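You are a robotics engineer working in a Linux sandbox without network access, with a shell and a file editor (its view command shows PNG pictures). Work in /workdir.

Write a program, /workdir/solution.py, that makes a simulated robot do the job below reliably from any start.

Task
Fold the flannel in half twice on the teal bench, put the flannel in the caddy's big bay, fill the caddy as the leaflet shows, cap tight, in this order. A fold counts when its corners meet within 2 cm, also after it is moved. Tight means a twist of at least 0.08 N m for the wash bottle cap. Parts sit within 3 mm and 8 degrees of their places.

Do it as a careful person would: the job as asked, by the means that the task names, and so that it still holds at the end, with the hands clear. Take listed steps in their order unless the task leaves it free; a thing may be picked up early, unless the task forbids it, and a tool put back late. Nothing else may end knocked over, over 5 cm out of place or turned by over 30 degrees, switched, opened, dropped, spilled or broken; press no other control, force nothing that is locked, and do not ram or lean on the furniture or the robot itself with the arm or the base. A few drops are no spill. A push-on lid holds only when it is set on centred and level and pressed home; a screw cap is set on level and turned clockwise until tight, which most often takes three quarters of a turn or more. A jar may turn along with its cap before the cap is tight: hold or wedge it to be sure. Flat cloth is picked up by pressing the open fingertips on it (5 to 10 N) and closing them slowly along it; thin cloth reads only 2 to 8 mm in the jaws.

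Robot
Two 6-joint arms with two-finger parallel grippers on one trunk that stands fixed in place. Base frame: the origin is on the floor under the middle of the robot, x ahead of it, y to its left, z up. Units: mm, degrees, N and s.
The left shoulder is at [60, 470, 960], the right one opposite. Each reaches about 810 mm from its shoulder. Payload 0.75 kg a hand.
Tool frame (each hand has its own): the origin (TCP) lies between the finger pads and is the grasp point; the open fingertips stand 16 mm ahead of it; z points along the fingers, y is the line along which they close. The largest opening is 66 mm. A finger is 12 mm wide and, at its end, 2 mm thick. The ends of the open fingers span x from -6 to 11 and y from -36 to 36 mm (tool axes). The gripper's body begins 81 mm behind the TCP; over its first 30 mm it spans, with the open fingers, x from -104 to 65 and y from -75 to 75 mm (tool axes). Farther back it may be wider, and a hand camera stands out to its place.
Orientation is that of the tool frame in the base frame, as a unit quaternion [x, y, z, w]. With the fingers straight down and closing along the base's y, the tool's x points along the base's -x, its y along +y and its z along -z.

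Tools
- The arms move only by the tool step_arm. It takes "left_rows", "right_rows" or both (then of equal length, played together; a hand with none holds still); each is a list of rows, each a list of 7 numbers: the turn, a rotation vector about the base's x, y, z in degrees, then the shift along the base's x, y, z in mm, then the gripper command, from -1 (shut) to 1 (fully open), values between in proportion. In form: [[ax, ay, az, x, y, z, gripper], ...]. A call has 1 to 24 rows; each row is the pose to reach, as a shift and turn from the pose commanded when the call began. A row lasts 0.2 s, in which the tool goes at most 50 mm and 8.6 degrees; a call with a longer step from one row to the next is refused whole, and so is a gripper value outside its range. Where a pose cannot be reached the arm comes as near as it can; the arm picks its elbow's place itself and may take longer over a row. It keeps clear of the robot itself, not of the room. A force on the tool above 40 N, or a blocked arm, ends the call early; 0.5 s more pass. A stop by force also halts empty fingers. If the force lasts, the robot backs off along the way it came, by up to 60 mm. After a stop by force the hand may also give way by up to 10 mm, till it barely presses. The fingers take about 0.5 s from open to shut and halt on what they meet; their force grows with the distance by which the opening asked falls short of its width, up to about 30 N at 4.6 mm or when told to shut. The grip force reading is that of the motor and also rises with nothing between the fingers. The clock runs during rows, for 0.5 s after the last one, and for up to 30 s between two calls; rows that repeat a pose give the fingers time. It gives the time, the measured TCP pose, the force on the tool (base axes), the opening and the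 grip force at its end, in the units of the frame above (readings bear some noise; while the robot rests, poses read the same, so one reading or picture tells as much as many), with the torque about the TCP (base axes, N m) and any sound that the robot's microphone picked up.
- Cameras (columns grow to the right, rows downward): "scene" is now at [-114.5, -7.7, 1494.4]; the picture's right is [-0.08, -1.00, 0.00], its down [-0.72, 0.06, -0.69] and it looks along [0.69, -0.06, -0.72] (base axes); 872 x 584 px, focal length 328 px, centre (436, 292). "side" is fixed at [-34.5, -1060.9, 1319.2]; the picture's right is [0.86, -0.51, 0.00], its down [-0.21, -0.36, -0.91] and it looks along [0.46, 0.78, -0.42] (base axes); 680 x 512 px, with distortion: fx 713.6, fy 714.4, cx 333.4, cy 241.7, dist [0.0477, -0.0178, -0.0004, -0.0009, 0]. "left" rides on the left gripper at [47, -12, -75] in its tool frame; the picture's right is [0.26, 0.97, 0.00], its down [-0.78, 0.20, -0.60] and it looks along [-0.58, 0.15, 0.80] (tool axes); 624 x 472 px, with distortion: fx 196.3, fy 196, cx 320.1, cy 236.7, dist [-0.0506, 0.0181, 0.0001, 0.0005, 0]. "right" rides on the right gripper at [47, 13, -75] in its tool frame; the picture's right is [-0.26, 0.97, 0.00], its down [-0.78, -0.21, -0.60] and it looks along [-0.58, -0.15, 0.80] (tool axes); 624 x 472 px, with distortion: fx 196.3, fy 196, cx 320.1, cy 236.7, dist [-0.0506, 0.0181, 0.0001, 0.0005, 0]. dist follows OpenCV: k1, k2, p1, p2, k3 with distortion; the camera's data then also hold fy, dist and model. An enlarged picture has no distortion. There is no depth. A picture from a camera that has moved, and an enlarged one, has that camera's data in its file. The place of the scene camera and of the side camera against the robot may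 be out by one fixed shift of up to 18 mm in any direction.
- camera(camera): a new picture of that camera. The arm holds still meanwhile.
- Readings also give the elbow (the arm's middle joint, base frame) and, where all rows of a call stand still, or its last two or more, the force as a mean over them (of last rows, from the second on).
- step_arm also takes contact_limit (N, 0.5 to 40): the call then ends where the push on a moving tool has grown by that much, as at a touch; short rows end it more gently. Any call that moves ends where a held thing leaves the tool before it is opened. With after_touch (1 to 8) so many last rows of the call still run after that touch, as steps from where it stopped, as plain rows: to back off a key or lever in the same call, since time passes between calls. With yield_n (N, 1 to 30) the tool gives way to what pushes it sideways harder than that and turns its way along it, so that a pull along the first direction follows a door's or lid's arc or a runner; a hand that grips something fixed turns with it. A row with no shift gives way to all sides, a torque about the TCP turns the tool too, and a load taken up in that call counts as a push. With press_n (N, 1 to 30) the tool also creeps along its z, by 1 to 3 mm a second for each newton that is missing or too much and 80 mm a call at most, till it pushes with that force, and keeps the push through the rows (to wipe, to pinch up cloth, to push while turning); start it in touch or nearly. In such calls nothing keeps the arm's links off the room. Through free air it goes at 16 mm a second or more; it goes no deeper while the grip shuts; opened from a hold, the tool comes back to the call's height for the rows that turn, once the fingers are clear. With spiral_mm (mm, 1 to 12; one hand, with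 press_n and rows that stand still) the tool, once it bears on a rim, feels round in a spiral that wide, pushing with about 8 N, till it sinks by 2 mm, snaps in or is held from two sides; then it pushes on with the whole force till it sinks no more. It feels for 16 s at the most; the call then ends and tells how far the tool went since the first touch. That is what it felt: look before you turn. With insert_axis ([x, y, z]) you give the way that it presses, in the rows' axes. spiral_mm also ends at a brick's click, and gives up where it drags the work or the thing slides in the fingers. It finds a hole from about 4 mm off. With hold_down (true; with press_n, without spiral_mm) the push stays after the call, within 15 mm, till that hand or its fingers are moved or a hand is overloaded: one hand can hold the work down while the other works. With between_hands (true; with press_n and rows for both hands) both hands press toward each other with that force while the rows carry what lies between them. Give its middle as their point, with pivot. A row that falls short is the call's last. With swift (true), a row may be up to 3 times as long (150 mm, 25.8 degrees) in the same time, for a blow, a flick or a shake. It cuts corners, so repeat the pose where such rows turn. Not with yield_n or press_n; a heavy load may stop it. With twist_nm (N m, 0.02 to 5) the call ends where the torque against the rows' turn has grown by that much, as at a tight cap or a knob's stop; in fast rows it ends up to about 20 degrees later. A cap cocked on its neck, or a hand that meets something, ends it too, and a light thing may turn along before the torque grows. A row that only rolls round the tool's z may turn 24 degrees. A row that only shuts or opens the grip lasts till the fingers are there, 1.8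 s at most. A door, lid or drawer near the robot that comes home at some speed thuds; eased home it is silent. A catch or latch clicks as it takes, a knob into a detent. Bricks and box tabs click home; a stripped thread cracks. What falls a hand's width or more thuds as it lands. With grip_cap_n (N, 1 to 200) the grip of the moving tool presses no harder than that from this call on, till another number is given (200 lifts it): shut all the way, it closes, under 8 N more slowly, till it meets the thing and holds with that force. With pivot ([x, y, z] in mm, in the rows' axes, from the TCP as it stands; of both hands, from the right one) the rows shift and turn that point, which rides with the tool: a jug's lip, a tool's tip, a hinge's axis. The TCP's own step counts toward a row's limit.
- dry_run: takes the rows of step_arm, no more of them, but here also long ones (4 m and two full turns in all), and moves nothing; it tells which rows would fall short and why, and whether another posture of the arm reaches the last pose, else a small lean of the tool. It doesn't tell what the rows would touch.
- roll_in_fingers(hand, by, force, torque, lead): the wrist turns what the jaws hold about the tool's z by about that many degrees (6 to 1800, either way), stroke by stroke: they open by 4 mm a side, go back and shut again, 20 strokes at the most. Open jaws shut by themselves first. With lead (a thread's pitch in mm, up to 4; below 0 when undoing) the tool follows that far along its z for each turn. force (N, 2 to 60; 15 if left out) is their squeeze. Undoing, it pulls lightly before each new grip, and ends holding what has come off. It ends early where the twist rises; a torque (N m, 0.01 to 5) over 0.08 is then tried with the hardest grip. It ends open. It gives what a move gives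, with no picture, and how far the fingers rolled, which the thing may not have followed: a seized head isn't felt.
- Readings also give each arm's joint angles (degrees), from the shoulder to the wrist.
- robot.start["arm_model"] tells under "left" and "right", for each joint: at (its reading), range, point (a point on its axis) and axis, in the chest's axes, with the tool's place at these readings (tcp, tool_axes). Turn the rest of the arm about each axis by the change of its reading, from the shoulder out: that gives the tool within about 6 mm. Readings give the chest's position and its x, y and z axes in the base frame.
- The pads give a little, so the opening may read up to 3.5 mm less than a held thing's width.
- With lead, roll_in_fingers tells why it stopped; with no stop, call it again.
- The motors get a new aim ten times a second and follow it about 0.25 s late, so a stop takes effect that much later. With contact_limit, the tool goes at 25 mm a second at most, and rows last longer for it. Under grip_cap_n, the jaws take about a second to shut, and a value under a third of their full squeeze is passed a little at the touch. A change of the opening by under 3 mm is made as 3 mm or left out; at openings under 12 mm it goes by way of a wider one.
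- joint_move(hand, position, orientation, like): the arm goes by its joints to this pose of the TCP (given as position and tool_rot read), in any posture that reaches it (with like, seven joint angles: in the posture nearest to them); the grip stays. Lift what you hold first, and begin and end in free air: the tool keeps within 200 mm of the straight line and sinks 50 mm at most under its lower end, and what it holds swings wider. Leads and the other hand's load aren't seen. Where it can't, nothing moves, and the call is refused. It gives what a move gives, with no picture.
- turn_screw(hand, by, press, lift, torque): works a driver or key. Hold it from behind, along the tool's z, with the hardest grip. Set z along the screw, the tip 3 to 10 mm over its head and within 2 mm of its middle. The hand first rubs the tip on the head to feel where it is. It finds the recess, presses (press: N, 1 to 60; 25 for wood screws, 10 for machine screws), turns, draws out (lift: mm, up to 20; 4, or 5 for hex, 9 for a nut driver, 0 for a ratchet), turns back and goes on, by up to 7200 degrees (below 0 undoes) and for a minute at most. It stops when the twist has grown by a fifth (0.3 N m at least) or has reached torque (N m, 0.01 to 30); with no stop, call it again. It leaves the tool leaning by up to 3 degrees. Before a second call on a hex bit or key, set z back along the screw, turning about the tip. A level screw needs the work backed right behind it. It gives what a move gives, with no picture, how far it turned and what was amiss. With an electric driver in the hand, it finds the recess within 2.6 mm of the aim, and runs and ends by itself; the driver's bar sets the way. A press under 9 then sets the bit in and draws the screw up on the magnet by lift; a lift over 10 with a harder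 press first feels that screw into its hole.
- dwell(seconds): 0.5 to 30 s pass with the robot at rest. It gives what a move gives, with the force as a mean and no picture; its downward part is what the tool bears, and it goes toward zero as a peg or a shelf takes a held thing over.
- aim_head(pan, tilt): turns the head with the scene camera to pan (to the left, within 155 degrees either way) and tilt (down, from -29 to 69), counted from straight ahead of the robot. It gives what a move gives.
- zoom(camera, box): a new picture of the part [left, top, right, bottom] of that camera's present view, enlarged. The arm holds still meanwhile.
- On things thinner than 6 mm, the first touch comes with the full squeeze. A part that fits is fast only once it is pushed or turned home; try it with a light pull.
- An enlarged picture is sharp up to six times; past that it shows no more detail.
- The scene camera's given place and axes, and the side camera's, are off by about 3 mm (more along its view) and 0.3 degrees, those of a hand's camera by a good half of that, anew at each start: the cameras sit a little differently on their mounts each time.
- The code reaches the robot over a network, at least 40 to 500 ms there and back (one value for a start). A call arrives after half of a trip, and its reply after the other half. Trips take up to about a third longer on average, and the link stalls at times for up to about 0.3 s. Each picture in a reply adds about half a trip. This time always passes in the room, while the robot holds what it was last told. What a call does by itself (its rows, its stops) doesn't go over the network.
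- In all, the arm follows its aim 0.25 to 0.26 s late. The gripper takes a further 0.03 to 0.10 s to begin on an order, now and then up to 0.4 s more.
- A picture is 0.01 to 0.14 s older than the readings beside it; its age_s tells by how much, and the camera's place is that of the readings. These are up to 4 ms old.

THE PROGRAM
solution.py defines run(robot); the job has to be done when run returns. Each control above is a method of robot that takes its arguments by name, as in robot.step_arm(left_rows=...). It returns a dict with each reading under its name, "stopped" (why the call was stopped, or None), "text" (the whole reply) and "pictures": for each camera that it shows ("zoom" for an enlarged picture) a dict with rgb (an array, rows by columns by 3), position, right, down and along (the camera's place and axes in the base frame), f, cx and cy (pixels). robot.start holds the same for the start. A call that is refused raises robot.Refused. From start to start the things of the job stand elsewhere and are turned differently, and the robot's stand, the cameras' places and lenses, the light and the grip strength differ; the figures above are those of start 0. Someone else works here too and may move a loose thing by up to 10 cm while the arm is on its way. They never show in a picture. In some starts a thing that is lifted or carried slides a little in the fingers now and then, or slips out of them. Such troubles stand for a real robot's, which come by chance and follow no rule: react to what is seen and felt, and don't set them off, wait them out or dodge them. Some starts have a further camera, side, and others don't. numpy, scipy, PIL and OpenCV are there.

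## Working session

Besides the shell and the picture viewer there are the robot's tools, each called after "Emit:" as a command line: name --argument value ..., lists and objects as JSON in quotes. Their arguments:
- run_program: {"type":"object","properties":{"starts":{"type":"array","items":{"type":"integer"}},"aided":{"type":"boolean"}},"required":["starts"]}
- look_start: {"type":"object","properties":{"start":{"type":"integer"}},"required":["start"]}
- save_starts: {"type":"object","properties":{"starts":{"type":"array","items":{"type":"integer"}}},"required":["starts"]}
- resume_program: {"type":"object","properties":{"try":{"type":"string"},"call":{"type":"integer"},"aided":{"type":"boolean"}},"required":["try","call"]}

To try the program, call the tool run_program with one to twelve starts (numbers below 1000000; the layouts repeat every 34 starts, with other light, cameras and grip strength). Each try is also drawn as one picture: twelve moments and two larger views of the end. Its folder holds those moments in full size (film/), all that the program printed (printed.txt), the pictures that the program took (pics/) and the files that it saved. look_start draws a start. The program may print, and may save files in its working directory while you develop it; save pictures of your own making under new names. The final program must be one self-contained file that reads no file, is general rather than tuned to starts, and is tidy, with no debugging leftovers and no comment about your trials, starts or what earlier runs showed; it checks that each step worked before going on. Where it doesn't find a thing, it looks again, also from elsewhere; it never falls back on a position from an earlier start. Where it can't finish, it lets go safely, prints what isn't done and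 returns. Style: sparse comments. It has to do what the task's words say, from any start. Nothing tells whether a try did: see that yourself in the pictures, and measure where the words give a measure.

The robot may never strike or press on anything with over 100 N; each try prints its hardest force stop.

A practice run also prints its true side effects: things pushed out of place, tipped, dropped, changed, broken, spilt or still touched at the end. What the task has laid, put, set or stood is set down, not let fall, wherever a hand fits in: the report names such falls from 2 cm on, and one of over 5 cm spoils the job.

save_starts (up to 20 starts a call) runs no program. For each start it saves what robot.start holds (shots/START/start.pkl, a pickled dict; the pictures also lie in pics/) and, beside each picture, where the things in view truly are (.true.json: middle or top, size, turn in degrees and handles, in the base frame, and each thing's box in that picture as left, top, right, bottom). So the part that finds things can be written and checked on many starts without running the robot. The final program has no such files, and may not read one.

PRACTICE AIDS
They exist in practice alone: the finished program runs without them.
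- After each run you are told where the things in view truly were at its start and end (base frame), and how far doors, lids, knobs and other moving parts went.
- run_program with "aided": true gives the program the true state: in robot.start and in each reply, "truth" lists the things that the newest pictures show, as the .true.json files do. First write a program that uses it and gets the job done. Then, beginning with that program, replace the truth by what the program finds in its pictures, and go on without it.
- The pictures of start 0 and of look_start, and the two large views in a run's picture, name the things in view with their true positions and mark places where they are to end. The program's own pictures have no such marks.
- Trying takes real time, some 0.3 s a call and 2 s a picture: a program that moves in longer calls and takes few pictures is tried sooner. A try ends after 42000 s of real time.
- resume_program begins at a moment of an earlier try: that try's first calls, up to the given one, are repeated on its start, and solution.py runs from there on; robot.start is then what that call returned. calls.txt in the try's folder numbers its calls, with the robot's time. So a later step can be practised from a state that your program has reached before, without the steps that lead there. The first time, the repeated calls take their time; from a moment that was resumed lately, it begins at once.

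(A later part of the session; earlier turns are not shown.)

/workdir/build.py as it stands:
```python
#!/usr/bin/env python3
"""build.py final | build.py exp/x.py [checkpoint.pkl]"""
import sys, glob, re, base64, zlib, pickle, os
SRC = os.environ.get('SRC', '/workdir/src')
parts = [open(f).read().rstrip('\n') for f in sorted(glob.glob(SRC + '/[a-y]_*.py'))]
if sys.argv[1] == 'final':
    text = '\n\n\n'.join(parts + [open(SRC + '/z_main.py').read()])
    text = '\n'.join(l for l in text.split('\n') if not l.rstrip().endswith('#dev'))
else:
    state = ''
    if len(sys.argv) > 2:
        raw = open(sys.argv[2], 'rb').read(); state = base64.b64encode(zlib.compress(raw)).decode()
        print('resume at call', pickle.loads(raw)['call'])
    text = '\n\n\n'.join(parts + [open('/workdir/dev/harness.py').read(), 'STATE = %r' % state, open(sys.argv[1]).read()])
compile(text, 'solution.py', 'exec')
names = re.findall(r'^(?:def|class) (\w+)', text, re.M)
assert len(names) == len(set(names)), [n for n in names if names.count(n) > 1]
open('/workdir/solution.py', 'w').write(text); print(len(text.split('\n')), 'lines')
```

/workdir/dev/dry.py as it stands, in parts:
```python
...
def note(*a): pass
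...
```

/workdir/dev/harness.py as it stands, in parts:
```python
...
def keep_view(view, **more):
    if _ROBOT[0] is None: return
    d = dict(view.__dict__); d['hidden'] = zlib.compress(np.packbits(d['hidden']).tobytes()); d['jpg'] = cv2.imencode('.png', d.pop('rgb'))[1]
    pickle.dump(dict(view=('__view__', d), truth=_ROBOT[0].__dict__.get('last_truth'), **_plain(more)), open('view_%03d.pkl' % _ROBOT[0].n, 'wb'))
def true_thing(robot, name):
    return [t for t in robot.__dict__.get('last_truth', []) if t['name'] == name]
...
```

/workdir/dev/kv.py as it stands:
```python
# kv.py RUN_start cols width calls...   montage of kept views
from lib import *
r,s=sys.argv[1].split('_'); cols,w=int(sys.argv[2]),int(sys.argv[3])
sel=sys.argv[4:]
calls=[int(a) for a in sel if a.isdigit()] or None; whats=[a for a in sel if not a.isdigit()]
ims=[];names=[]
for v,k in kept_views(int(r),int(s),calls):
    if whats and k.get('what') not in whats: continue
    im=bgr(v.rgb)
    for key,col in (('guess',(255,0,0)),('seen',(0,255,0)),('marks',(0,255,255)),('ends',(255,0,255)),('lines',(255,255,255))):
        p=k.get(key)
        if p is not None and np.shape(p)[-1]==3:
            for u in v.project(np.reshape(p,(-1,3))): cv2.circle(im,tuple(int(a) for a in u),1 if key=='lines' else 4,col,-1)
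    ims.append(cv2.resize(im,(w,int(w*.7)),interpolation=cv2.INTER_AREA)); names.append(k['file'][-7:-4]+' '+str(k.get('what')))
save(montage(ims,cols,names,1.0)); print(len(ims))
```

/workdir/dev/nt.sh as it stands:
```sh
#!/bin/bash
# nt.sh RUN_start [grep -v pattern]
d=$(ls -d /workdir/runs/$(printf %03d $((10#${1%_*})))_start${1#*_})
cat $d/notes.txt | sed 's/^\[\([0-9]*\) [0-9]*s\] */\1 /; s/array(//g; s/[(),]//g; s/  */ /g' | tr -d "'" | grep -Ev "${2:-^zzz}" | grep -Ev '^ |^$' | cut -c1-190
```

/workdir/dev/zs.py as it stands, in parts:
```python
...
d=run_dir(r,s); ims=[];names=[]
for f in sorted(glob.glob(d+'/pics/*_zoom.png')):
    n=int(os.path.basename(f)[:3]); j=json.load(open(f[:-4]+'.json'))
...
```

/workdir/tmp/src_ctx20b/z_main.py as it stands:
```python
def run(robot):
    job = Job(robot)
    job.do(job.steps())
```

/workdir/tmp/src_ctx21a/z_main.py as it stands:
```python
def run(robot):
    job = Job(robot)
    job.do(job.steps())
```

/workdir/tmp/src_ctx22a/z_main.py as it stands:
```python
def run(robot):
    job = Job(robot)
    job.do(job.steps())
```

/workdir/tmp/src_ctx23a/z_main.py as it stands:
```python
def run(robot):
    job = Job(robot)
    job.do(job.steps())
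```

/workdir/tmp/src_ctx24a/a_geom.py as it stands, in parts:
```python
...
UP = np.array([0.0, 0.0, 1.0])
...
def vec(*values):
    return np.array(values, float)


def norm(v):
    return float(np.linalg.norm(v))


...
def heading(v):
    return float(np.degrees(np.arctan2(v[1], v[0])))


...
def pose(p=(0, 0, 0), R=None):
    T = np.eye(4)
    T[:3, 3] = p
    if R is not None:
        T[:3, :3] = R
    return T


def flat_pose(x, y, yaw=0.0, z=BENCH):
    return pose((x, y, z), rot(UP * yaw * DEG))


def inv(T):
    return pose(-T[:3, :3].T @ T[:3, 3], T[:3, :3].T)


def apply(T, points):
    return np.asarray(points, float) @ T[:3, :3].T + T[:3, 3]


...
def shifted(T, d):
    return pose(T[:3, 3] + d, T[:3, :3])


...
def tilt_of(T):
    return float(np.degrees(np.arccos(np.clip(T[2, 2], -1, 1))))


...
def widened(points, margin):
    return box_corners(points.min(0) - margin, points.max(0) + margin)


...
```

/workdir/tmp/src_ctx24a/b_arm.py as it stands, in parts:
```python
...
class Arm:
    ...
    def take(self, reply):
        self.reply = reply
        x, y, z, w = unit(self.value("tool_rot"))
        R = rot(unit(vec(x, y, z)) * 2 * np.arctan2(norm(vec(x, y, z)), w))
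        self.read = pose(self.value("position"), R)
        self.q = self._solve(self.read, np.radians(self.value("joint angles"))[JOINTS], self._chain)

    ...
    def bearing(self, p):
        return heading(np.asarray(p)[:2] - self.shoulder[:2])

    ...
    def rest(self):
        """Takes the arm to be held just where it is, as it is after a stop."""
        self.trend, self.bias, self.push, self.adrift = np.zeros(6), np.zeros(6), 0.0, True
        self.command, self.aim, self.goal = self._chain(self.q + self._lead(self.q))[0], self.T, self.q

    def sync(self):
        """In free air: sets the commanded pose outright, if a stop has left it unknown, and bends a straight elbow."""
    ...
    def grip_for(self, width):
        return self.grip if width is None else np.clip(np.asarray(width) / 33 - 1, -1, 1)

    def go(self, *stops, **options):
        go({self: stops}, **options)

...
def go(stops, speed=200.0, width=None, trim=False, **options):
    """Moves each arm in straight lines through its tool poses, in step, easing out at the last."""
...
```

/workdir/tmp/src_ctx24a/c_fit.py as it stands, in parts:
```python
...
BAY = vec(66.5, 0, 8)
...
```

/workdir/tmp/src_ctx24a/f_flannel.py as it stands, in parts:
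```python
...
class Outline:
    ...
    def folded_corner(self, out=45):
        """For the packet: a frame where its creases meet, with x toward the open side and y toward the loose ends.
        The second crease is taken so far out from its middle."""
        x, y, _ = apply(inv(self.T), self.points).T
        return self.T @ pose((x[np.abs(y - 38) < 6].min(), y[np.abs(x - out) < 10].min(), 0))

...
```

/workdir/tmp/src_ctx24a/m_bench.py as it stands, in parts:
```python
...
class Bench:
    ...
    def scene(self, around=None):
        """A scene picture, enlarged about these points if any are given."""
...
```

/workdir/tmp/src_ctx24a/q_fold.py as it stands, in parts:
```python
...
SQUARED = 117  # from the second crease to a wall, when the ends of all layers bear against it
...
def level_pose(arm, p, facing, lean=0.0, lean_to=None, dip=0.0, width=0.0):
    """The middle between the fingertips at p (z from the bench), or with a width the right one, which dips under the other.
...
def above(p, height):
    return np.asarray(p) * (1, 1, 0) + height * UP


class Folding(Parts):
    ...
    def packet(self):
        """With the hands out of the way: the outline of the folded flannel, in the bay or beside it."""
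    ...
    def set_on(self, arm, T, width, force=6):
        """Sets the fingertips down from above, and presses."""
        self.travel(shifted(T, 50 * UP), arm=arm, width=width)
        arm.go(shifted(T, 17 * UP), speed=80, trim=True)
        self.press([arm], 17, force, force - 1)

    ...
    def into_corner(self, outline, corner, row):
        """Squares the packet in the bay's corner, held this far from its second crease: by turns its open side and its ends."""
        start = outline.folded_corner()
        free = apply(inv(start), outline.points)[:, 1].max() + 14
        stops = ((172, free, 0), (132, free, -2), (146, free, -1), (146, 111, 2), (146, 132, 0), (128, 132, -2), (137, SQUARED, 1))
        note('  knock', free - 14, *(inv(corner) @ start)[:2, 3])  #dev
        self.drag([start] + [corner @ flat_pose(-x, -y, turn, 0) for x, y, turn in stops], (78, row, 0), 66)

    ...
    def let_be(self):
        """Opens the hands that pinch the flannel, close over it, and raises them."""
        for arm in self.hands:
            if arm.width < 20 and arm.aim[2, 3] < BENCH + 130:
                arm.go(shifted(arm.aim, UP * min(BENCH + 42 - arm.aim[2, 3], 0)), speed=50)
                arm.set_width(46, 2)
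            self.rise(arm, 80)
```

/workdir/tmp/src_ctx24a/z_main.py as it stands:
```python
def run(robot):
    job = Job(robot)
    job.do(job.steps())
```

```bash
cd /workdir; cat src/m_bench.py; for s in 1025 1035 1038 1042; do echo == $s; grep -n zoom runs/184_start$s/calls.txt | awk '{print $1}' | cut -d: -f1 | tr '\n' ' ' | cut -c1-400; ls runs/184_start$s/pics/*zoom.png | sed 's/.*pics.//; s/_zoom.png//' | tr '\n' ' ' | cut -c1-400; done
```

```text
# ---------------------------------------------------------------- getting to know the bench

class Bench:
    """The two arms and the scene camera, brought into one frame by way of the caddy."""

    def __init__(self, robot):
        self.robot = robot
        self.hands = self.left, self.right = Arm(robot, "left"), Arm(robot, "right")
        self.scene_fix = np.eye(4)
        self.caddy = self.area = self.leaflet = None

    def scene(self, around=None):
        """A scene picture, enlarged about these points if any are given."""
        if around is None:
            view = self.wide = View(self.robot.camera(camera="scene")["pictures"]["scene"])
        else:
            self.wide.T = self.scene_fix @ self.wide.told
            view = View(self.robot.zoom(camera="scene", box=self.wide.box_about(around))["pictures"]["zoom"])
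        view.T = self.scene_fix @ view.told
        return view

    def rise(self, arm, height):
        for _ in range(3):
            with suppress(Stopped):
                if arm.aim[2, 3] < BENCH + height - 10:
                    arm.go(arm.raised(arm.aim, height))
            arm.sync()

    def park(self, arm):
        side = np.sign(arm.shoulder[1])
        target = hand_pose(arm.shoulder + vec(270, -20 * side, 80), 0)
        self.rise(arm, 170)
        if norm(gap(target, arm.T)[:3]) > 40:
            arm.swing(target)

    def park_both(self):
        for arm in self.hands:
            self.park(arm)

    def find_caddy(self):
        """Finds the caddy with the scene camera; the first sight of it fixes that camera's place."""
        self.park_both()
        for pan, tilt in ((-4, 49), (-4, 58), (-25, 49), (20, 49), (-4, 40)):
            first = self.caddy is None
            doubt = vec(12, 12, 11, 0.35 * DEG, 0.35 * DEG, 2 * DEG) if first else vec(8, 8, 1, 0.2 * DEG, 0.2 * DEG, 2 * DEG)
            self.robot.aim_head(pan=pan, tilt=tilt)
            score, rough = spot_caddy(self.scene())
            if score < 0.25:
                continue
            fit = fit_caddy(self.scene(apply(rough, OUTLINE * 1.12)), rough, np.diag(doubt ** 2))
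            note('survey', score, fit.share, fit.count, fit.T[:3, 3], rotvec_of(fit.T[:3, :3]) / DEG)  #dev
            if fit.share > (0.55 if first else 0.4):
                self.caddy = flat_pose(*fit.T[:2, 3], heading(fit.T[:3, 0]))
                if first:
                    self.scene_fix, self.area = self.caddy @ inv(fit.T), self.caddy[:3, 3].copy()
                    self.wide.T = self.scene_fix @ self.wide.told
                if self.leaflet is None:
                    self.leaflet = spot_leaflet(self.wide, self.caddy)
                if self.leaflet is not None:
                    return
        raise Trouble("the caddy and its leaflet were not found")

    def follow_caddy(self, view):
        """Brings the caddy's place up to date from a scene view, or else looks for it anew."""
        fit = fit_caddy(view, self.caddy, np.diag(vec(4, 4, 1, 0.2 * DEG, 0.2 * DEG, 1.5 * DEG) ** 2))
        note('follow', fit.share, fit.count, gap(fit.T, self.caddy) / vec(1, 1, 1, DEG, DEG, DEG))  #dev
        if fit.share < 0.55:
            return self.find_caddy()
        self.caddy = flat_pose(*fit.T[:2, 3], heading(fit.T[:3, 0]))

    def sight(self, arm, view):
        """Corrects an arm's model, and the view, by the caddy in its picture."""
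        M = lever(self.caddy[:3, 3] - view.eye)
        fit = fit_caddy(view, self.caddy, M @ arm.camera_cov() @ M.T)
        camera = self.caddy @ inv(fit.T) @ view.T
        note('sight', arm.side, fit.share, fit.count, gap(camera, view.T) / vec(1, 1, 1, DEG, DEG, DEG))  #dev
        if fit.share < 0.55 or fit.count < 120:
            return False
        M = lever(view.eye - self.caddy[:3, 3])
        arm.learn(camera, M @ np.linalg.inv(fit.info + 1e-6 * np.eye(6)) @ M.T)
        view.T = camera
        return True

    def calibrate(self, arm):
        middle = apply(self.caddy, (-30, 0, 0))
        way, far = arm.bearing(middle), norm((middle - arm.shoulder)[:2])
        good = 0
        for swing, back, height, turn, lean in ((0, 140, 190, 0, 0), (16, 170, 140, 25, 0), (-16, 60, 140, -25, 20),
                                                (0, 230, 130, 0, 25), (8, 40, 150, 45, -8), (-8, 120, 220, -10, 0)):
            p = arm.shoulder + toward(way + swing) * min(far - back, 540 + 2 * lean)
            p[2] = BENCH + height
            facing = heading(middle - p)
            arm.swing(hand_pose(p, way + np.clip(wrap(facing - way) + turn, -70, 70), lean, way + swing))
            view = arm.look()
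            arm.find_fingers(view)
            good += self.sight(arm, view)
            if good == 5:
                break
        return good >= 3

    def get_ready(self):
        self.find_caddy()
        for arm in self.hands:
            for _ in range(3):
                if self.calibrate(arm):
                    break
                self.find_caddy()
            else:
                raise Trouble(f"the {arm.side} hand could not make out the caddy")
            self.park(arm)
        checkpoint(self, 'cal')  #dev
== 1025
7 33 47 51 52 60 61 71 85 89 90 103 104 116 117 136 154 155 172 191 203 223 235 252 264 283 295 296 316 328 345 357 377 389 409 421 422 440 452 469 481 499 511 530 542 
008 041 061 067 068 078 079 092 110 115 116 131 132 146 147 169 190 191 210 231 244 266 279 297 310 330 343 344 365 378 396 409 430 442 463 476 477 495 508 526 538 557 569 589 601 
== 1035
7 32 40 52 56 57 65 66 76 84 98 102 103 111 112 115 121 133 134 153 172 173 190 208 222 230 239 240 242 244 250 258 260 262 268 279 281 283 289 297 299 301 307 313 315 317 319 321 323 329 337 339 341 347 355 357 359 365 372 374 381 389 397 405 412 
008 040 051 068 073 074 083 084 098 107 124 129 130 139 140 144 150 164 165 187 208 209 228 248 263 272 282 283 285 287 293 302 304 306 312 324 326 328 334 342 345 347 353 359 361 363 365 368 370 376 384 386 388 395 403 405 407 413 421 423 430 439 447 456 463 
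== 1038
7 32 36 37 44 45 55 68 72 73 81 82 92 93 110 128 129 146 165 178 188 189 191 193 199 205 213 215 217 224 231 233 235 241 247 249 251 257 264 266 268 274 281 283 285 293 301 303 305 311 318 320 328 337 347 356 363 367 
008 040 045 046 054 055 070 086 091 092 102 103 116 117 137 158 159 179 200 214 225 226 228 230 237 243 251 253 255 263 270 272 275 281 287 289 291 298 305 307 309 316 323 325 327 335 344 346 348 354 362 364 372 382 393 403 410 414 
== 1042
7 32 40 49 61 65 66 73 74 84 92 105 109 110 118 119 129 130 149 168 169 186 204 221 235 246 256 265 274 284 292 303 313 322 331 342 351 361 372 381 391 400 409 419 429 438 447 458 467 477 478 480 482 488 499 506 508 510 518 527 529 531 538 545 547 549 555 561 563 565 572 581 583 585 592 599 601 603 605 607 609 611 617 627 629 637 646 655 663 671 
008 039 050 062 078 083 084 092 093 106 115 131 136 137 146 147 159 160 181 203 204 223 242 261 276 288 299 308 318 329 337 349 359 369 378 390 399 410 421 431 441 451 460 471 481 491 500 511 521 531 532 534 536 542 554 561 563 565 573 582 584 586 594 601 603 605 611 617 619 621 628 638 640 642 649 656 658 660 662 664 666 668 675 685 687 695 704 714 722 730 
```

```bash
cd /workdir; cat > exp/z_base.py <<'E'
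def revive(job):
    for arm in job.hands:
        arm.take(job.robot.start); arm.grip = arm.grip_for(arm.width if arm.width > 5 else 0); arm.rest(); arm.sync()
def peek(job, what):
    c = apply(job.bay, (92, 97, 0))
    v = job.scene(widened(c[None] + vec(-60, -50, 0), 100))
    keep_view(v, what=what)
    f = true_thing(job.robot, 'flannel'); b = true_thing(job.robot, "caddy's big bay")
    if b: job.tb = np.array(b[0]['top']) + (92, 97, 0)
    if f:
        P = np.array(f[0]['own_corners']) - job.tb
        note('PEEK', what, np.round(P[[0, 3, 2, 1]]).astype(int).tolist(), 'top', f[0]['top_z'] - 748, 'max %.0f' % np.linalg.norm(P[:, None] - P[None], axis=2).max())
def logged_drag(job):
    def drag(poses, spot, width):
        arm = job.right
        first, *way = (level_pose(arm, above(apply(T, spot), BAY[2] + 3), heading(T[:3, 1]) - 12) for T in poses)
        job.set_on(arm, first, width); peek(job, 'on')
        for k, T in enumerate(way):
            arm.go(T, speed=40); peek(job, 's%d' % k)
        arm.go(shifted(arm.aim, 50 * UP), speed=60)
    job.drag = drag
E
cat > /tmp/x.py <<'E'
def experiment(job):
    revive(job); logged_drag(job)
    outline = job.packet(); peek(job, 'start')
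    job.into_corner(outline, job.bay @ pose((92, 97, 0)), 42)
    job.let_be(); job.packet(); peek(job, 'end')
E
cat exp/z_base.py /tmp/x.py > exp/z1.py; ./build.py exp/z1.py runs/185_start1035/ck_cal.pkl
```

```text
resume at call 31
2308 lines
```

Emit:
resume_program --try "184_start1035" --call 230 --aided true

```text
start 1035: the program ran to its end; ended at 606 s after 27 calls; force stops 0; side effects: none; picture: runs/186_start1035/film.png
truly, at the start (base frame, mm): flannel middle [414.0, 344.0, 741.0], its own corners [[254.0, 497.0, 741.0], [261.0, 195.0, 741.0], [565.0, 197.0, 741.0], [557.0, 499.0, 743.0]], 100% lying open; teal bench top [570.0, 130.0, 740.0], turned -90.0 degrees; caddy's big bay top [501.0, -20.0, 748.0], turned -90.0 degrees; velvet record brush middle [275.0, -199.0, 758.0], turned -90.0 degrees; record wash bottle middle [458.0, -365.0, 780.0], turned -154.0 degrees; record weight middle [426.0, -211.0, 758.0], turned -7.0 degrees; spindle adapter middle [407.0, -293.0, 749.0], turned -106.0 degrees; spindle adapter middle [500.0, -294.0, 749.0], turned 142.0 degrees; stylus brush middle [687.0, -267.0, 760.0], turned -93.0 degrees; wash bottle cap middle [323.0, -340.0, 749.0], turned 97.0 degrees; record care caddy middle [435.0, -20.0, 761.0], turned -90.0 degrees; brush stand middle [545.0, -185.0, 749.0], turned 180.0 degrees
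truly, at the end (base frame, mm): flannel middle [521.0, 13.0, 756.0], its own corners [[593.0, 63.0, 749.0], [590.0, 82.0, 768.0], [589.0, 76.0, 750.0], [580.0, 74.0, 749.0]], 25% lying open; teal bench top [570.0, 130.0, 740.0], turned -90.0 degrees; caddy's big bay top [502.0, -20.0, 748.0], turned -90.0 degrees; velvet record brush middle [275.0, -199.0, 758.0], turned -90.0 degrees; record wash bottle middle [458.0, -365.0, 780.0], turned -154.0 degrees; record weight middle [426.0, -211.0, 758.0], turned -7.0 degrees; spindle adapter middle [407.0, -293.0, 749.0], turned -106.0 degrees; spindle adapter middle [500.0, -294.0, 749.0], turned 142.0 degrees; stylus brush middle [687.0, -267.0, 760.0], turned -93.0 degrees; wash bottle cap middle [323.0, -340.0, 749.0], turned 97.0 degrees
```

```bash
cd /workdir/dev; ./nt.sh 186_1035 'settle|follow'; python3 kv.py 186_1035 4 480 start on s1 s2 s3 s4 s5 end
```

```text
34 packet [[-50.0 82.0] [-84.0 -61.0] [68.0 -102.0] [85.0 45.0]] [165.21 154.62] -12.60 45.00
34 TRUE packet [[593 -7 10] [591 13 12] [590 25 9] [579 17 9]] top 42.00 AB 28 DC 12 max 32
35 PEEK start [[0 -84 2] [-14 -60 1] [-3 -52 1] [-2 -64 4]] top 34.00 max 32
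35 knock 145.53 -168.30 -157.24
38 press [right 10.6 push 6.0 f 5.5 [5. 4.3]]
39 PEEK on [[0 -83 2] [-13 -58 1] [-2 -50 1] [-2 -62 4]] top 29.00 max 33
41 PEEK s0 [[-14 -57 1] [-35 -35 1] [-25 -25 1] [-23 -36 4]] top 29.00 max 34
43 PEEK s1 [[-1 -45 1] [-14 -27 1] [-3 -16 1] [-1 -26 3]] top 29.00 max 29
45 PEEK s2 [[-1 -47 1] [-14 -30 1] [-4 -20 1] [-1 -31 4]] top 29.00 max 27
47 PEEK s3 [[-1 -5 1] [-15 -3 2] [-6 -1 1] [-9 11 14]] top 32.00 max 22
49 PEEK s4 [[-1 -20 1] [-19 -3 2] [-9 -1 1] [-8 -1 16]] top 29.00 max 25
51 PEEK s5 [[-1 -19 1] [-14 -3 1] [-5 -1 1] [-2 -1 16]] top 29.00 max 23
53 PEEK s6 [[-1 -14 1] [-14 -3 1] [-5 -1 2] [-4 5 20]] top 28.00 max 27
57 packet [[-55.0 96.0] [-46.0 -33.0] [105.0 -36.0] [105.0 103.0]] [164.85 144.83] 1.29 45.00
57 TRUE packet [[593 63 9] [590 82 28] [589 76 10] [580 74 9]] top 36.00 AB 17 DC 19 max 27
58 PEEK end [[-1 -14 1] [-14 -3 1] [-5 -1 2] [-4 5 20]] top 28.00 max 27
58 END wall 81.09 cpu 2.23
8
```

View /workdir/tmp/a.png

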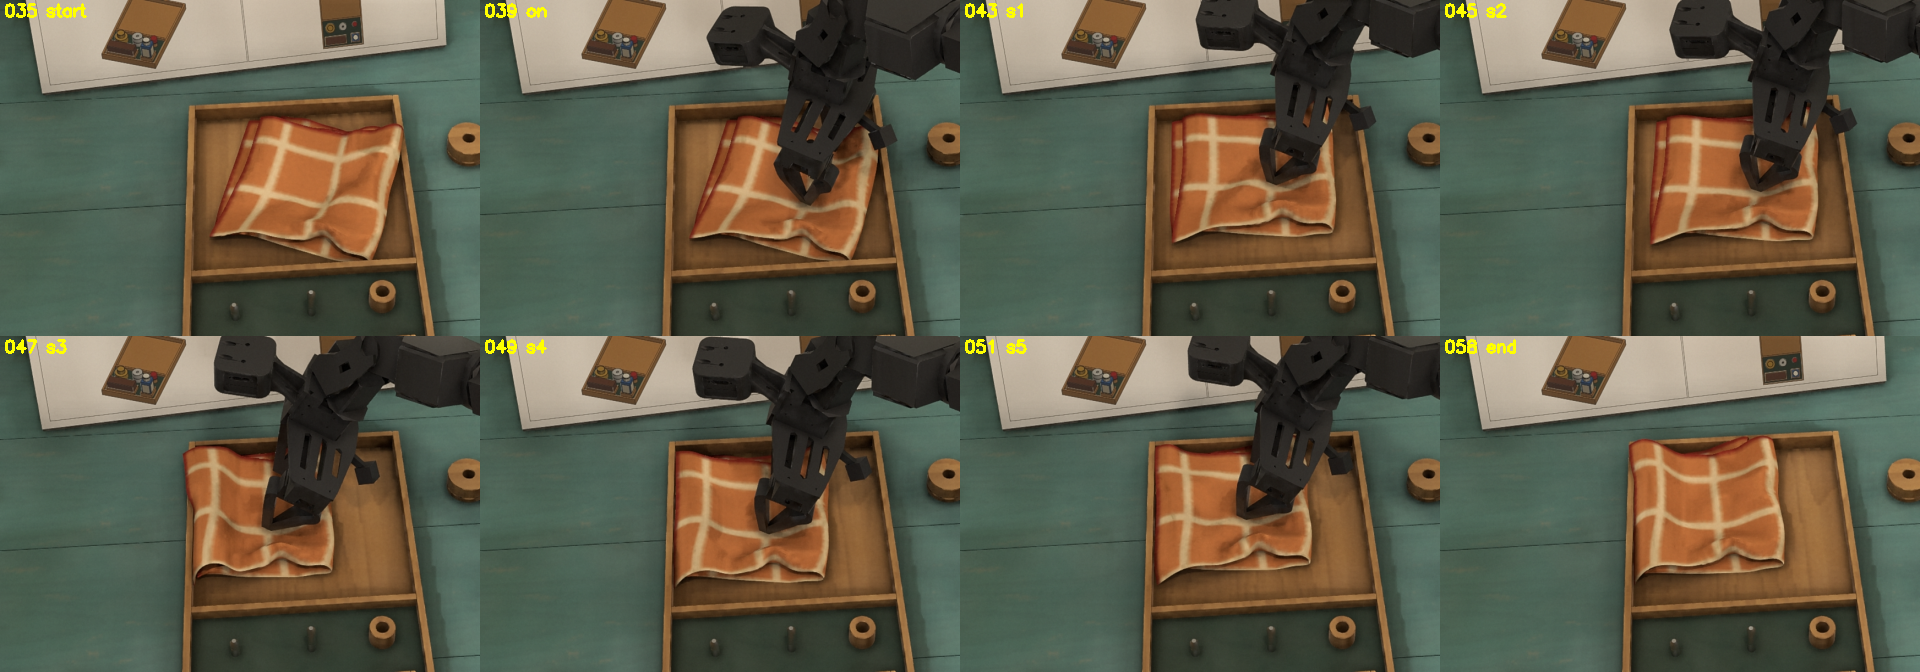

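```bash
cd /workdir; cat > dev/var.sh <<'E'
#!/bin/bash
# var.sh CK ROW 'STOPS'
cd /workdir
cat > /tmp/x.py <<F
def experiment(job):
    revive(job); logged_drag(job)
    outline = job.packet(); peek(job, 'start')
    corner = job.bay @ pose((92, 97, 0))
    start = outline.folded_corner()
    free = apply(inv(start), outline.points)[:, 1].max() + 14
    stops = $3
    job.drag([start] + [corner @ flat_pose(-x, -y, turn, 0) for x, y, turn in stops], (78, $2, 0), 66)
    job.let_be(); job.packet(); peek(job, 'end')
F
cat exp/z_base.py /tmp/x.py > exp/z1.py; ./build.py exp/z1.py runs/$1
E
chmod +x dev/var.sh; dev/var.sh 185_start1035/ck_cal.pkl 42 '((176, free, -10), (176, 122, -10), (160, 115, -4), (146, 111, 2), (146, 132, 0), (128, 132, -2), (137, SQUARED, 1))'
```

```text
resume at call 31
2312 lines
```

Emit:
resume_program --try "184_start1035" --call 230 --aided true

```text
start 1035: the program ran to its end; ended at 606 s after 28 calls; force stops 0; side effects: none; picture: runs/187_start1035/film.png
truly, at the start (base frame, mm): flannel middle [414.0, 344.0, 741.0], its own corners [[254.0, 497.0, 741.0], [261.0, 195.0, 741.0], [565.0, 197.0, 741.0], [557.0, 499.0, 743.0]], 100% lying open; teal bench top [570.0, 130.0, 740.0], turned -90.0 degrees; caddy's big bay top [501.0, -20.0, 748.0], turned -90.0 degrees; velvet record brush middle [275.0, -199.0, 758.0], turned -90.0 degrees; record wash bottle middle [458.0, -365.0, 780.0], turned -154.0 degrees; record weight middle [426.0, -211.0, 758.0], turned -7.0 degrees; spindle adapter middle [407.0, -293.0, 749.0], turned -106.0 degrees; spindle adapter middle [500.0, -294.0, 749.0], turned 142.0 degrees; stylus brush middle [687.0, -267.0, 760.0], turned -93.0 degrees; wash bottle cap middle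 [323.0, -340.0, 749.0], turned 97.0 degrees; record care caddy middle [435.0, -20.0, 761.0], turned -90.0 degrees; brush stand middle [545.0, -185.0, 749.0], turned 180.0 degrees
truly, at the end (base frame, mm): flannel middle [522.0, 14.0, 756.0], its own corners [[593.0, 59.0, 749.0], [593.0, 81.0, 769.0], [592.0, 76.0, 752.0], [580.0, 76.0, 749.0]], 25% lying open; teal bench top [570.0, 130.0, 740.0], turned -90.0 degrees; caddy's big bay top [502.0, -20.0, 748.0], turned -90.0 degrees; velvet record brush middle [275.0, -199.0, 758.0], turned -90.0 degrees; record wash bottle middle [458.0, -365.0, 780.0], turned -154.0 degrees; record weight middle [426.0, -211.0, 758.0], turned -7.0 degrees; spindle adapter middle [407.0, -293.0, 749.0], turned -106.0 degrees; spindle adapter middle [500.0, -294.0, 749.0], turned 142.0 degrees; stylus brush middle [687.0, -267.0, 760.0], turned -93.0 degrees; wash bottle cap middle [323.0, -340.0, 749.0], turned 97.0 degrees
```

```bash
cd /workdir/dev; ./nt.sh 187_1035 'settle|follow|TRUE'; python3 kv.py 187_1035 4 480 on s0 s1 s2 s3 s4 s5 end
```

```text
34 packet [[-50.0 82.0] [-84.0 -61.0] [68.0 -102.0] [85.0 45.0]] [165.4 154.61] -12.60 45.00
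35 PEEK start [[0 -84 2] [-14 -60 1] [-3 -52 1] [-2 -64 4]] top 34.00 max 32
38 press [right 10.8 push 6.0 f 2.7 [-0.8 -1. ]]
39 press [right 10.3 push 9.3 f 6.5 [3.6 2. ]]
40 PEEK on [[0 -84 2] [-14 -60 1] [-3 -52 1] [-2 -64 4]] top 29.00 max 32
42 PEEK s0 [[-3 -83 1] [-19 -60 1] [-8 -52 1] [-8 -64 4]] top 30.00 max 31
44 PEEK s1 [[0 -51 1] [-17 -27 1] [-6 -19 1] [-6 -30 4]] top 30.00 max 33
46 PEEK s2 [[0 -23 1] [-21 -3 2] [-8 -1 4] [-7 -4 19]] top 33.00 max 29
48 PEEK s3 [[0 -4 1] [-21 -2 1] [-9 -4 3] [-8 12 29]] top 37.00 max 34
50 PEEK s4 [[0 -19 1] [-20 -1 1] [-7 -1 3] [-6 -4 18]] top 30.00 max 27
52 PEEK s5 [[-1 -19 1] [-14 -1 1] [-2 -1 3] [0 0 19]] top 29.00 max 26
54 PEEK s6 [[-1 -18 1] [-14 -1 1] [-2 -2 3] [-1 5 21]] top 29.00 max 30
58 packet [[-55.0 96.0] [-50.0 -28.0] [100.0 -42.0] [107.0 103.0]] [166. 147.] -0.89 45.00
59 PEEK end [[-1 -18 1] [-14 -1 1] [-2 -1 4] [-1 4 21]] top 29.00 max 30
59 END wall 117.09 cpu 1.79
8
```

```bash
cd /workdir; dev/var.sh 185_start1035/ck_cal.pkl 20 '((172, free, 0), (170, 135, 0), (170, 122, 0), (170, 111, 0), (170, 132, 0), (128, 132, -2), (137, SQUARED, 1))'
```

```text
resume at call 31
2312 lines
```

Emit:
resume_program --try "184_start1035" --call 230 --aided true

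```text
start 1035: the program ran to its end; ended at 606 s after 28 calls; force stops 0; side effects: none; picture: runs/188_start1035/film.png
truly, at the start (base frame, mm): flannel middle [414.0, 344.0, 741.0], its own corners [[254.0, 497.0, 741.0], [261.0, 195.0, 741.0], [565.0, 197.0, 741.0], [557.0, 499.0, 743.0]], 100% lying open; teal bench top [570.0, 130.0, 740.0], turned -90.0 degrees; caddy's big bay top [501.0, -20.0, 748.0], turned -90.0 degrees; velvet record brush middle [275.0, -199.0, 758.0], turned -90.0 degrees; record wash bottle middle [458.0, -365.0, 780.0], turned -154.0 degrees; record weight middle [426.0, -211.0, 758.0], turned -7.0 degrees; spindle adapter middle [407.0, -293.0, 749.0], turned -106.0 degrees; spindle adapter middle [500.0, -294.0, 749.0], turned 142.0 degrees; stylus brush middle [687.0, -267.0, 760.0], turned -93.0 degrees; wash bottle cap middle [323.0, -340.0, 749.0], turned 97.0 degrees; record care caddy middle [435.0, -20.0, 761.0], turned -90.0 degrees; brush stand middle [545.0, -185.0, 749.0], turned 180.0 degrees
truly, at the end (base frame, mm): flannel middle [519.0, 14.0, 755.0], its own corners [[593.0, 67.0, 749.0], [586.0, 76.0, 760.0], [585.0, 76.0, 749.0], [575.0, 74.0, 749.0]], 25% lying open; teal bench top [570.0, 130.0, 740.0], turned -90.0 degrees; caddy's big bay top [502.0, -20.0, 748.0], turned -90.0 degrees; velvet record brush middle [275.0, -199.0, 758.0], turned -90.0 degrees; record wash bottle middle [458.0, -365.0, 780.0], turned -154.0 degrees; record weight middle [426.0, -211.0, 758.0], turned -7.0 degrees; spindle adapter middle [407.0, -293.0, 749.0], turned -106.0 degrees; spindle adapter middle [500.0, -294.0, 749.0], turned 142.0 degrees; stylus brush middle [687.0, -267.0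, 760.0], turned -93.0 degrees; wash bottle cap middle [323.0, -340.0, 749.0], turned 97.0 degrees
```

```bash
cd /workdir/dev; ./nt.sh 188_1035 'settle|follow|TRUE'; python3 kv.py 188_1035 4 480 on s0 s1 s2 s3 s4 s5 end
```

```text
34 packet [[-50.0 82.0] [-84.0 -61.0] [68.0 -102.0] [85.0 45.0]] [165.4 154.61] -12.60 45.00
35 PEEK start [[0 -84 2] [-14 -60 1] [-3 -52 1] [-2 -64 4]] top 34.00 max 32
38 press [right 11.1 push 6.0 f 3.2 [-3.2 -3. ]]
39 press [right 10.8 push 8.8 f 5.8 [-8.3 -7.3]]
40 PEEK on [[0 -83 2] [-14 -59 1] [-3 -51 1] [-2 -61 3]] top 28.00 max 32
42 PEEK s0 [[-14 -58 1] [-34 -36 1] [-25 -26 1] [-22 -36 4]] top 28.00 max 34
44 PEEK s1 [[-14 -32 1] [-36 -12 1] [-28 -1 1] [-25 -9 3]] top 28.00 max 34
46 PEEK s2 [[-14 -22 1] [-36 -4 4] [-27 -1 1] [-26 -1 15]] top 28.00 max 29
48 PEEK s3 [[-15 -10 1] [-37 -3 1] [-28 -1 1] [-26 -1 15]] top 33.00 max 23
50 PEEK s4 [[-21 -17 1] [-44 -3 1] [-34 -1 1] [-33 -1 13]] top 28.00 max 27
52 PEEK s5 [[0 -13 1] [-18 -3 1] [-9 -1 1] [-7 -1 11]] top 28.00 max 21
54 PEEK s6 [[-1 -10 1] [-18 -3 1] [-9 -1 2] [-8 -1 12]] top 28.00 max 18
58 packet [[-64.0 95.0] [-48.0 -31.0] [96.0 -40.0] [101.0 98.0]] [170. 139.] 0.50 45.00
59 PEEK end [[-1 -10 1] [-19 -3 1] [-9 -1 1] [-8 -1 12]] top 29.00 max 19
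59 END wall 111.20 cpu 1.70
8
```

View /workdir/tmp/a.png

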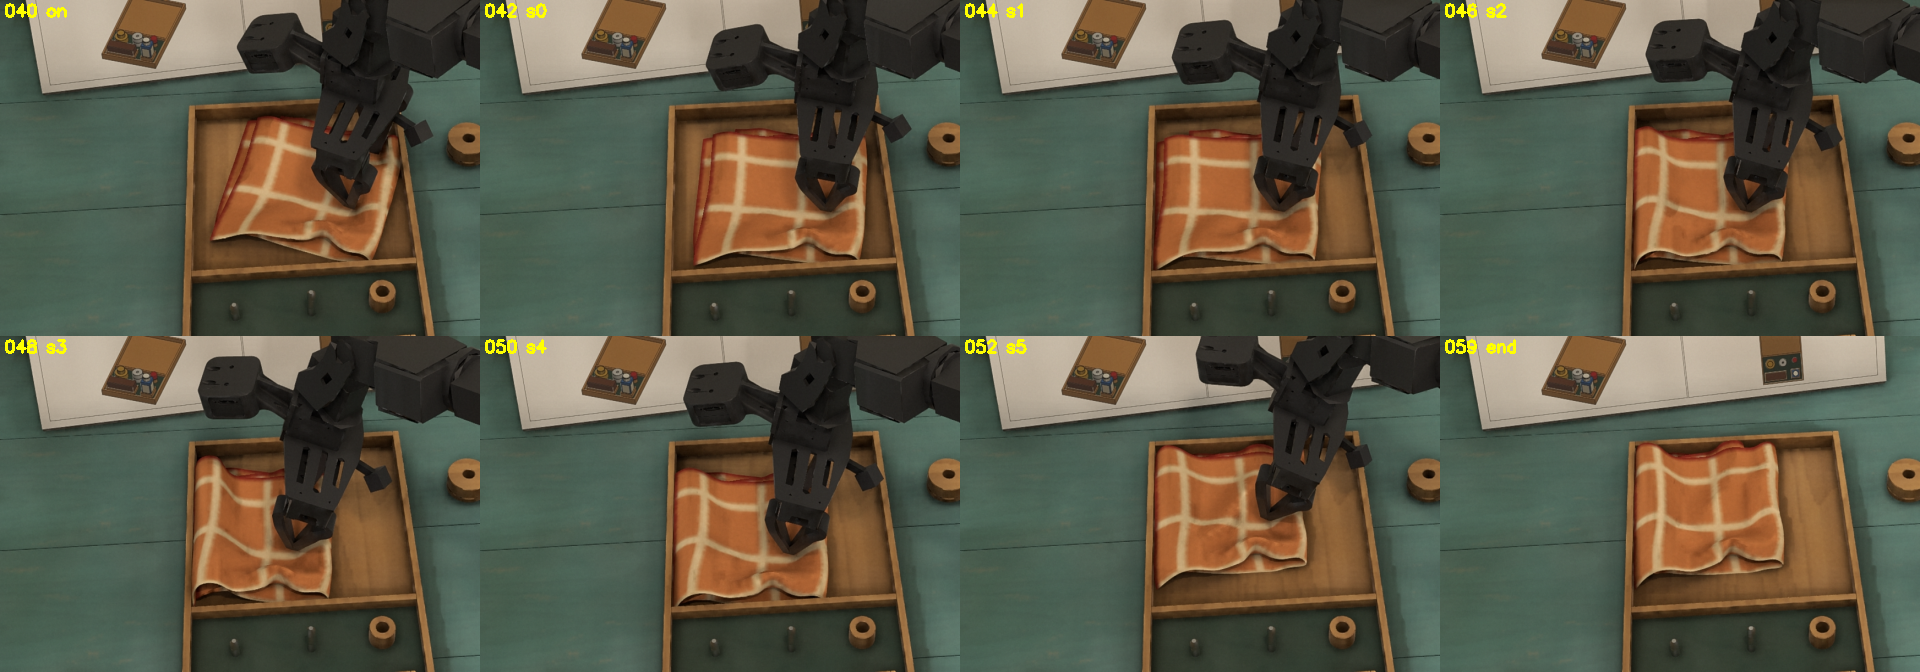

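```bash
cd /workdir; tail -3 runs/186_start1035/calls.txt; cat > /tmp/x.py <<'F'
def experiment(job):
    revive(job); logged_drag(job)
    outline = job.packet(); peek(job, 'start')
    corner = job.bay @ pose((92, 97, 0))
    arm = job.right
    p = above(apply(corner, (-16, -9, 0)), BAY[2] + 3)
    T = level_pose(arm, p, 90, 0, arm.bearing(p))
    note('lean', 180 - tilt_of(T))
    job.set_on(arm, T, 0, 3); peek(job, 'pat')
    arm.go(shifted(arm.aim, 50 * UP), speed=60)
    outline = job.packet(); peek(job, 'patted')
    start = outline.folded_corner()
    stops = ((137, 111, 2), (137, SQUARED, 1))
    job.drag([start] + [corner @ flat_pose(-x, -y, turn, 0) for x, y, turn in stops], (78, 30, 0), 66)
    job.let_be(); job.packet(); peek(job, 'end')
F
cat exp/z_base.py /tmp/x.py > exp/z1.py; ./build.py exp/z1.py runs/185_start1035/ck_cal.pkl
```

```text
255 604.5 s step_arm
256 604.9 s zoom
257 605.8 s zoom
resume at call 31
2318 lines
```

Emit:
resume_program --try "186_start1035" --call 257 --aided true

```text
start 1035: the program ran to its end; ended at 655 s after 27 calls; force stops 0; side effects: none; picture: runs/189_start1035/film.png
truly, at the start (base frame, mm): flannel middle [414.0, 344.0, 741.0], its own corners [[254.0, 497.0, 741.0], [261.0, 195.0, 741.0], [565.0, 197.0, 741.0], [557.0, 499.0, 743.0]], 100% lying open; teal bench top [570.0, 130.0, 740.0], turned -90.0 degrees; caddy's big bay top [501.0, -20.0, 748.0], turned -90.0 degrees; velvet record brush middle [275.0, -199.0, 758.0], turned -90.0 degrees; record wash bottle middle [458.0, -365.0, 780.0], turned -154.0 degrees; record weight middle [426.0, -211.0, 758.0], turned -7.0 degrees; spindle adapter middle [407.0, -293.0, 749.0], turned -106.0 degrees; spindle adapter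 middle [500.0, -294.0, 749.0], turned 142.0 degrees; stylus brush middle [687.0, -267.0, 760.0], turned -93.0 degrees; wash bottle cap middle [323.0, -340.0, 749.0], turned 97.0 degrees; record care caddy middle [435.0, -20.0, 761.0], turned -90.0 degrees; brush stand middle [545.0, -185.0, 749.0], turned 180.0 degrees
truly, at the end (base frame, mm): flannel middle [523.0, 23.0, 757.0], its own corners [[593.0, 70.0, 749.0], [589.0, 89.0, 761.0], [589.0, 76.0, 749.0], [581.0, 74.0, 749.0]], 23% lying open; teal bench top [570.0, 130.0, 740.0], turned -90.0 degrees; caddy's big bay top [502.0, -20.0, 748.0], turned -90.0 degrees; velvet record brush middle [275.0, -199.0, 758.0], turned -90.0 degrees; record wash bottle middle [458.0, -365.0, 780.0], turned -154.0 degrees; record weight middle [426.0, -211.0, 758.0], turned -7.0 degrees; spindle adapter middle [407.0, -293.0, 749.0], turned -106.0 degrees; spindle adapter middle [500.0, -294.0, 749.0], turned 142.0 degrees; stylus brush middle [687.0, -267.0, 760.0], turned -93.0 degrees; wash bottle cap middle [323.0, -340.0, 749.0], turned 97.0 degrees
```

```bash
cd /workdir/dev; ./nt.sh 189_1035 'settle|follow|TRUE'; python3 kv.py 189_1035 4 480 start pat patted end
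```

```text
34 packet [[-55.0 96.0] [-46.0 -33.0] [102.0 -39.0] [105.0 103.0]] [164.82 144.74] 0.69 45.00
35 PEEK start [[-1 -14 1] [-14 -3 1] [-5 -1 2] [-4 5 20]] top 28.00 max 27
35 lean 56.50
38 press [right 13.8 push 3.0 f 2.1 [-9.3 -8.5]]
39 press [right 13.6 push 3.9 f 4.4 [-8.4 -6.4]]
40 PEEK pat [[-1 -13 1] [-14 -2 1] [-5 -1 1] [-3 2 19]] top 27.00 max 24
44 packet [[-51.0 95.0] [-48.0 -33.0] [106.0 -37.0] [99.0 105.0]] [159.96 147.97] 1.60 45.00
45 PEEK patted [[-1 -13 1] [-14 -3 2] [-5 -1 1] [-3 7 17]] top 28.00 max 26
48 press [right 10.2 push 6.0 f 5.3 [-9.4 -8.4]]
49 PEEK on [[-1 -13 1] [-14 -2 2] [-5 -1 1] [-3 7 17]] top 27.00 max 26
51 PEEK s0 [[-1 -7 1] [-12 -4 1] [-5 -1 1] [-6 14 10]] top 38.00 max 23
53 PEEK s1 [[-1 -7 1] [-13 -3 1] [-5 -1 1] [-6 14 11]] top 35.00 max 24
57 packet [[-52.0 93.0] [-44.0 -21.0] [96.0 -29.0] [105.0 103.0]] [163.91 142.06] 0.11 45.00
58 PEEK end [[-1 -7 1] [-13 -3 1] [-5 -1 1] [-5 12 13]] top 34.00 max 23
58 END wall 85.51 cpu 2.35
4
```

View /workdir/tmp/a.png

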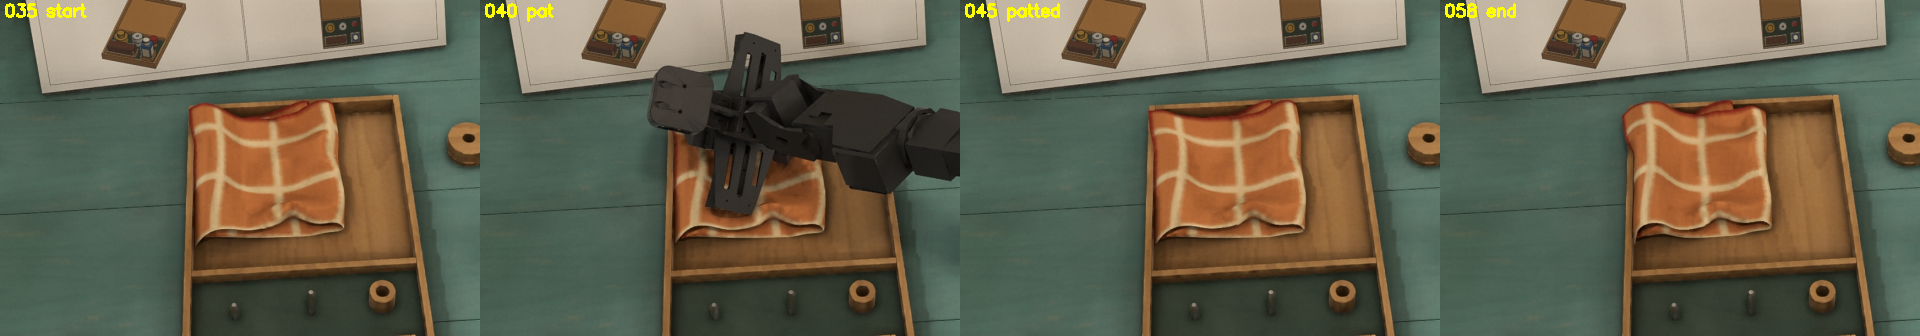

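```bash
cd /workdir; sed -n 269,273p runs/189_start1035/calls.txt;  dev/var.sh 185_start1035/ck_cal.pkl 30 '((140, 135, 0), (140, 143, 0), (140, 125, 1), (140, 111, 2), (137, SQUARED, 1))'
```

```text
269 630.1 s step_arm
270 630.5 s zoom
271 631.5 s zoom
272 637.0 s step_arm
273 639.0 s step_arm
resume at call 31
2312 lines
```

Emit:
resume_program --try "189_start1035" --call 271 --aided true

```text
start 1035: the program ran to its end; ended at 665 s after 24 calls; force stops 0; side effects: none; picture: runs/190_start1035/film.png
truly, at the start (base frame, mm): flannel middle [414.0, 344.0, 741.0], its own corners [[254.0, 497.0, 741.0], [261.0, 195.0, 741.0], [565.0, 197.0, 741.0], [557.0, 499.0, 743.0]], 100% lying open; teal bench top [570.0, 130.0, 740.0], turned -90.0 degrees; caddy's big bay top [501.0, -20.0, 748.0], turned -90.0 degrees; velvet record brush middle [275.0, -199.0, 758.0], turned -90.0 degrees; record wash bottle middle [458.0, -365.0, 780.0], turned -154.0 degrees; record weight middle [426.0, -211.0, 758.0], turned -7.0 degrees; spindle adapter middle [407.0, -293.0, 749.0], turned -106.0 degrees; spindle adapter middle [500.0, -294.0, 749.0], turned 142.0 degrees; stylus brush middle [687.0, -267.0, 760.0], turned -93.0 degrees; wash bottle cap middle [323.0, -340.0, 749.0], turned 97.0 degrees; record care caddy middle [435.0, -20.0, 761.0], turned -90.0 degrees; brush stand middle [545.0, -185.0, 749.0], turned 180.0 degrees
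truly, at the end (base frame, mm): flannel middle [522.0, 30.0, 759.0], its own corners [[593.0, 76.0, 751.0], [591.0, 87.0, 764.0], [589.0, 76.0, 749.0], [581.0, 74.0, 752.0]], 21% lying open; teal bench top [570.0, 130.0, 740.0], turned -90.0 degrees; caddy's big bay top [502.0, -20.0, 748.0], turned -90.0 degrees; velvet record brush middle [275.0, -199.0, 758.0], turned -90.0 degrees; record wash bottle middle [458.0, -365.0, 780.0], turned -154.0 degrees; record weight middle [426.0, -211.0, 758.0], turned -7.0 degrees; spindle adapter middle [407.0, -293.0, 749.0], turned -106.0 degrees; spindle adapter middle [500.0, -294.0, 749.0], turned 142.0 degrees; stylus brush middle [687.0, -267.0, 760.0], turned -93.0 degrees; wash bottle cap middle [323.0, -340.0, 749.0], turned 97.0 degrees
```

```bash
cd /workdir/dev; ./nt.sh 190_1035 'settle|follow|TRUE'; python3 kv.py 190_1035 4 480 on s1 s2 end
```

```text
34 packet [[-51.0 95.0] [-48.0 -33.0] [105.0 -38.0] [99.0 105.0]] [159.96 148.67] 1.40 45.00
35 PEEK start [[-1 -13 1] [-14 -3 2] [-5 -1 1] [-3 7 17]] top 28.00 max 26
38 press [right 9.5 push 6.0 f 3.6 [-4.7 -4.2]]
39 press [right 9.5 push 8.4 f 6.7 [-6.1 -6. ]]
40 PEEK on [[-1 -13 1] [-14 -3 2] [-5 -1 1] [-2 6 17]] top 30.00 max 25
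42 PEEK s0 [[-1 -13 1] [-14 -2 2] [-5 -1 1] [-2 7 17]] top 30.00 max 26
44 PEEK s1 [[-1 -13 1] [-14 -3 2] [-5 -1 1] [-2 7 17]] top 30.00 max 26
46 PEEK s2 [[-1 -6 1] [-14 -3 1] [-5 -1 1] [-4 11 15]] top 31.00 max 22
48 PEEK s3 [[-1 -1 3] [-13 -3 4] [-5 -1 1] [-3 11 15]] top 40.00 max 20
50 PEEK s4 [[-1 -1 3] [-13 -3 4] [-5 -1 1] [-3 12 14]] top 40.00 max 21
54 packet [[-54.0 93.0] [-42.0 -14.0] [99.0 -17.0] [113.0 103.0]] [173.72 128.02] 0.54 45.00
55 PEEK end [[-1 -1 3] [-13 -3 4] [-5 -1 1] [-3 10 16]] top 40.00 max 20
55 END wall 69.21 cpu 1.79
4
```

View /workdir/tmp/a.png

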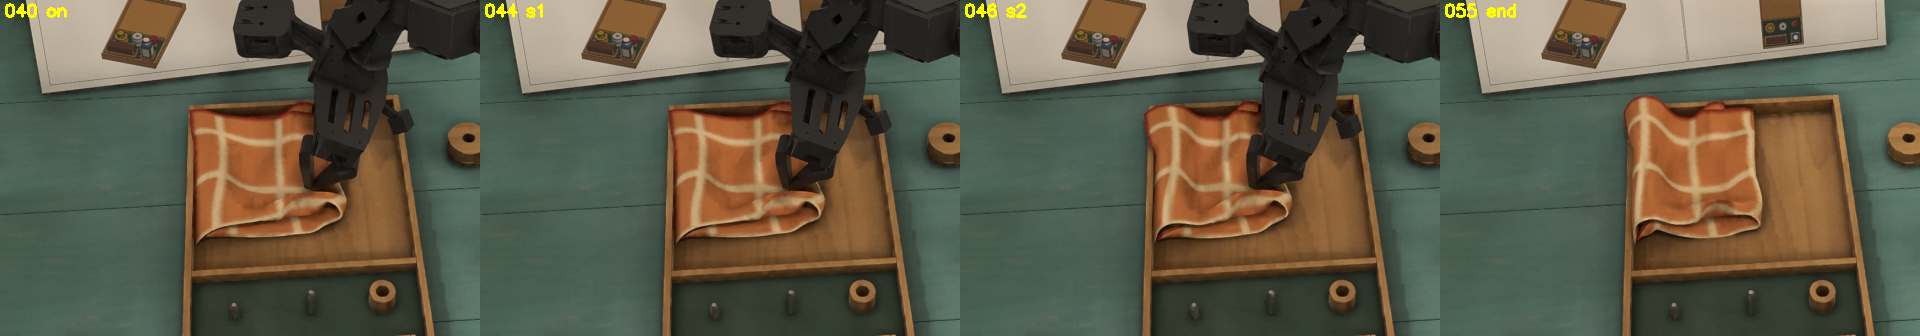

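```bash
cd /workdir; dev/var.sh 185_start1035/ck_cal.pkl 30 '((142, 153, 0), (142, 161, 0), (142, 140, 1), (140, 125, 2), (137, 114, 1))'
```

```text
resume at call 31
2312 lines
```

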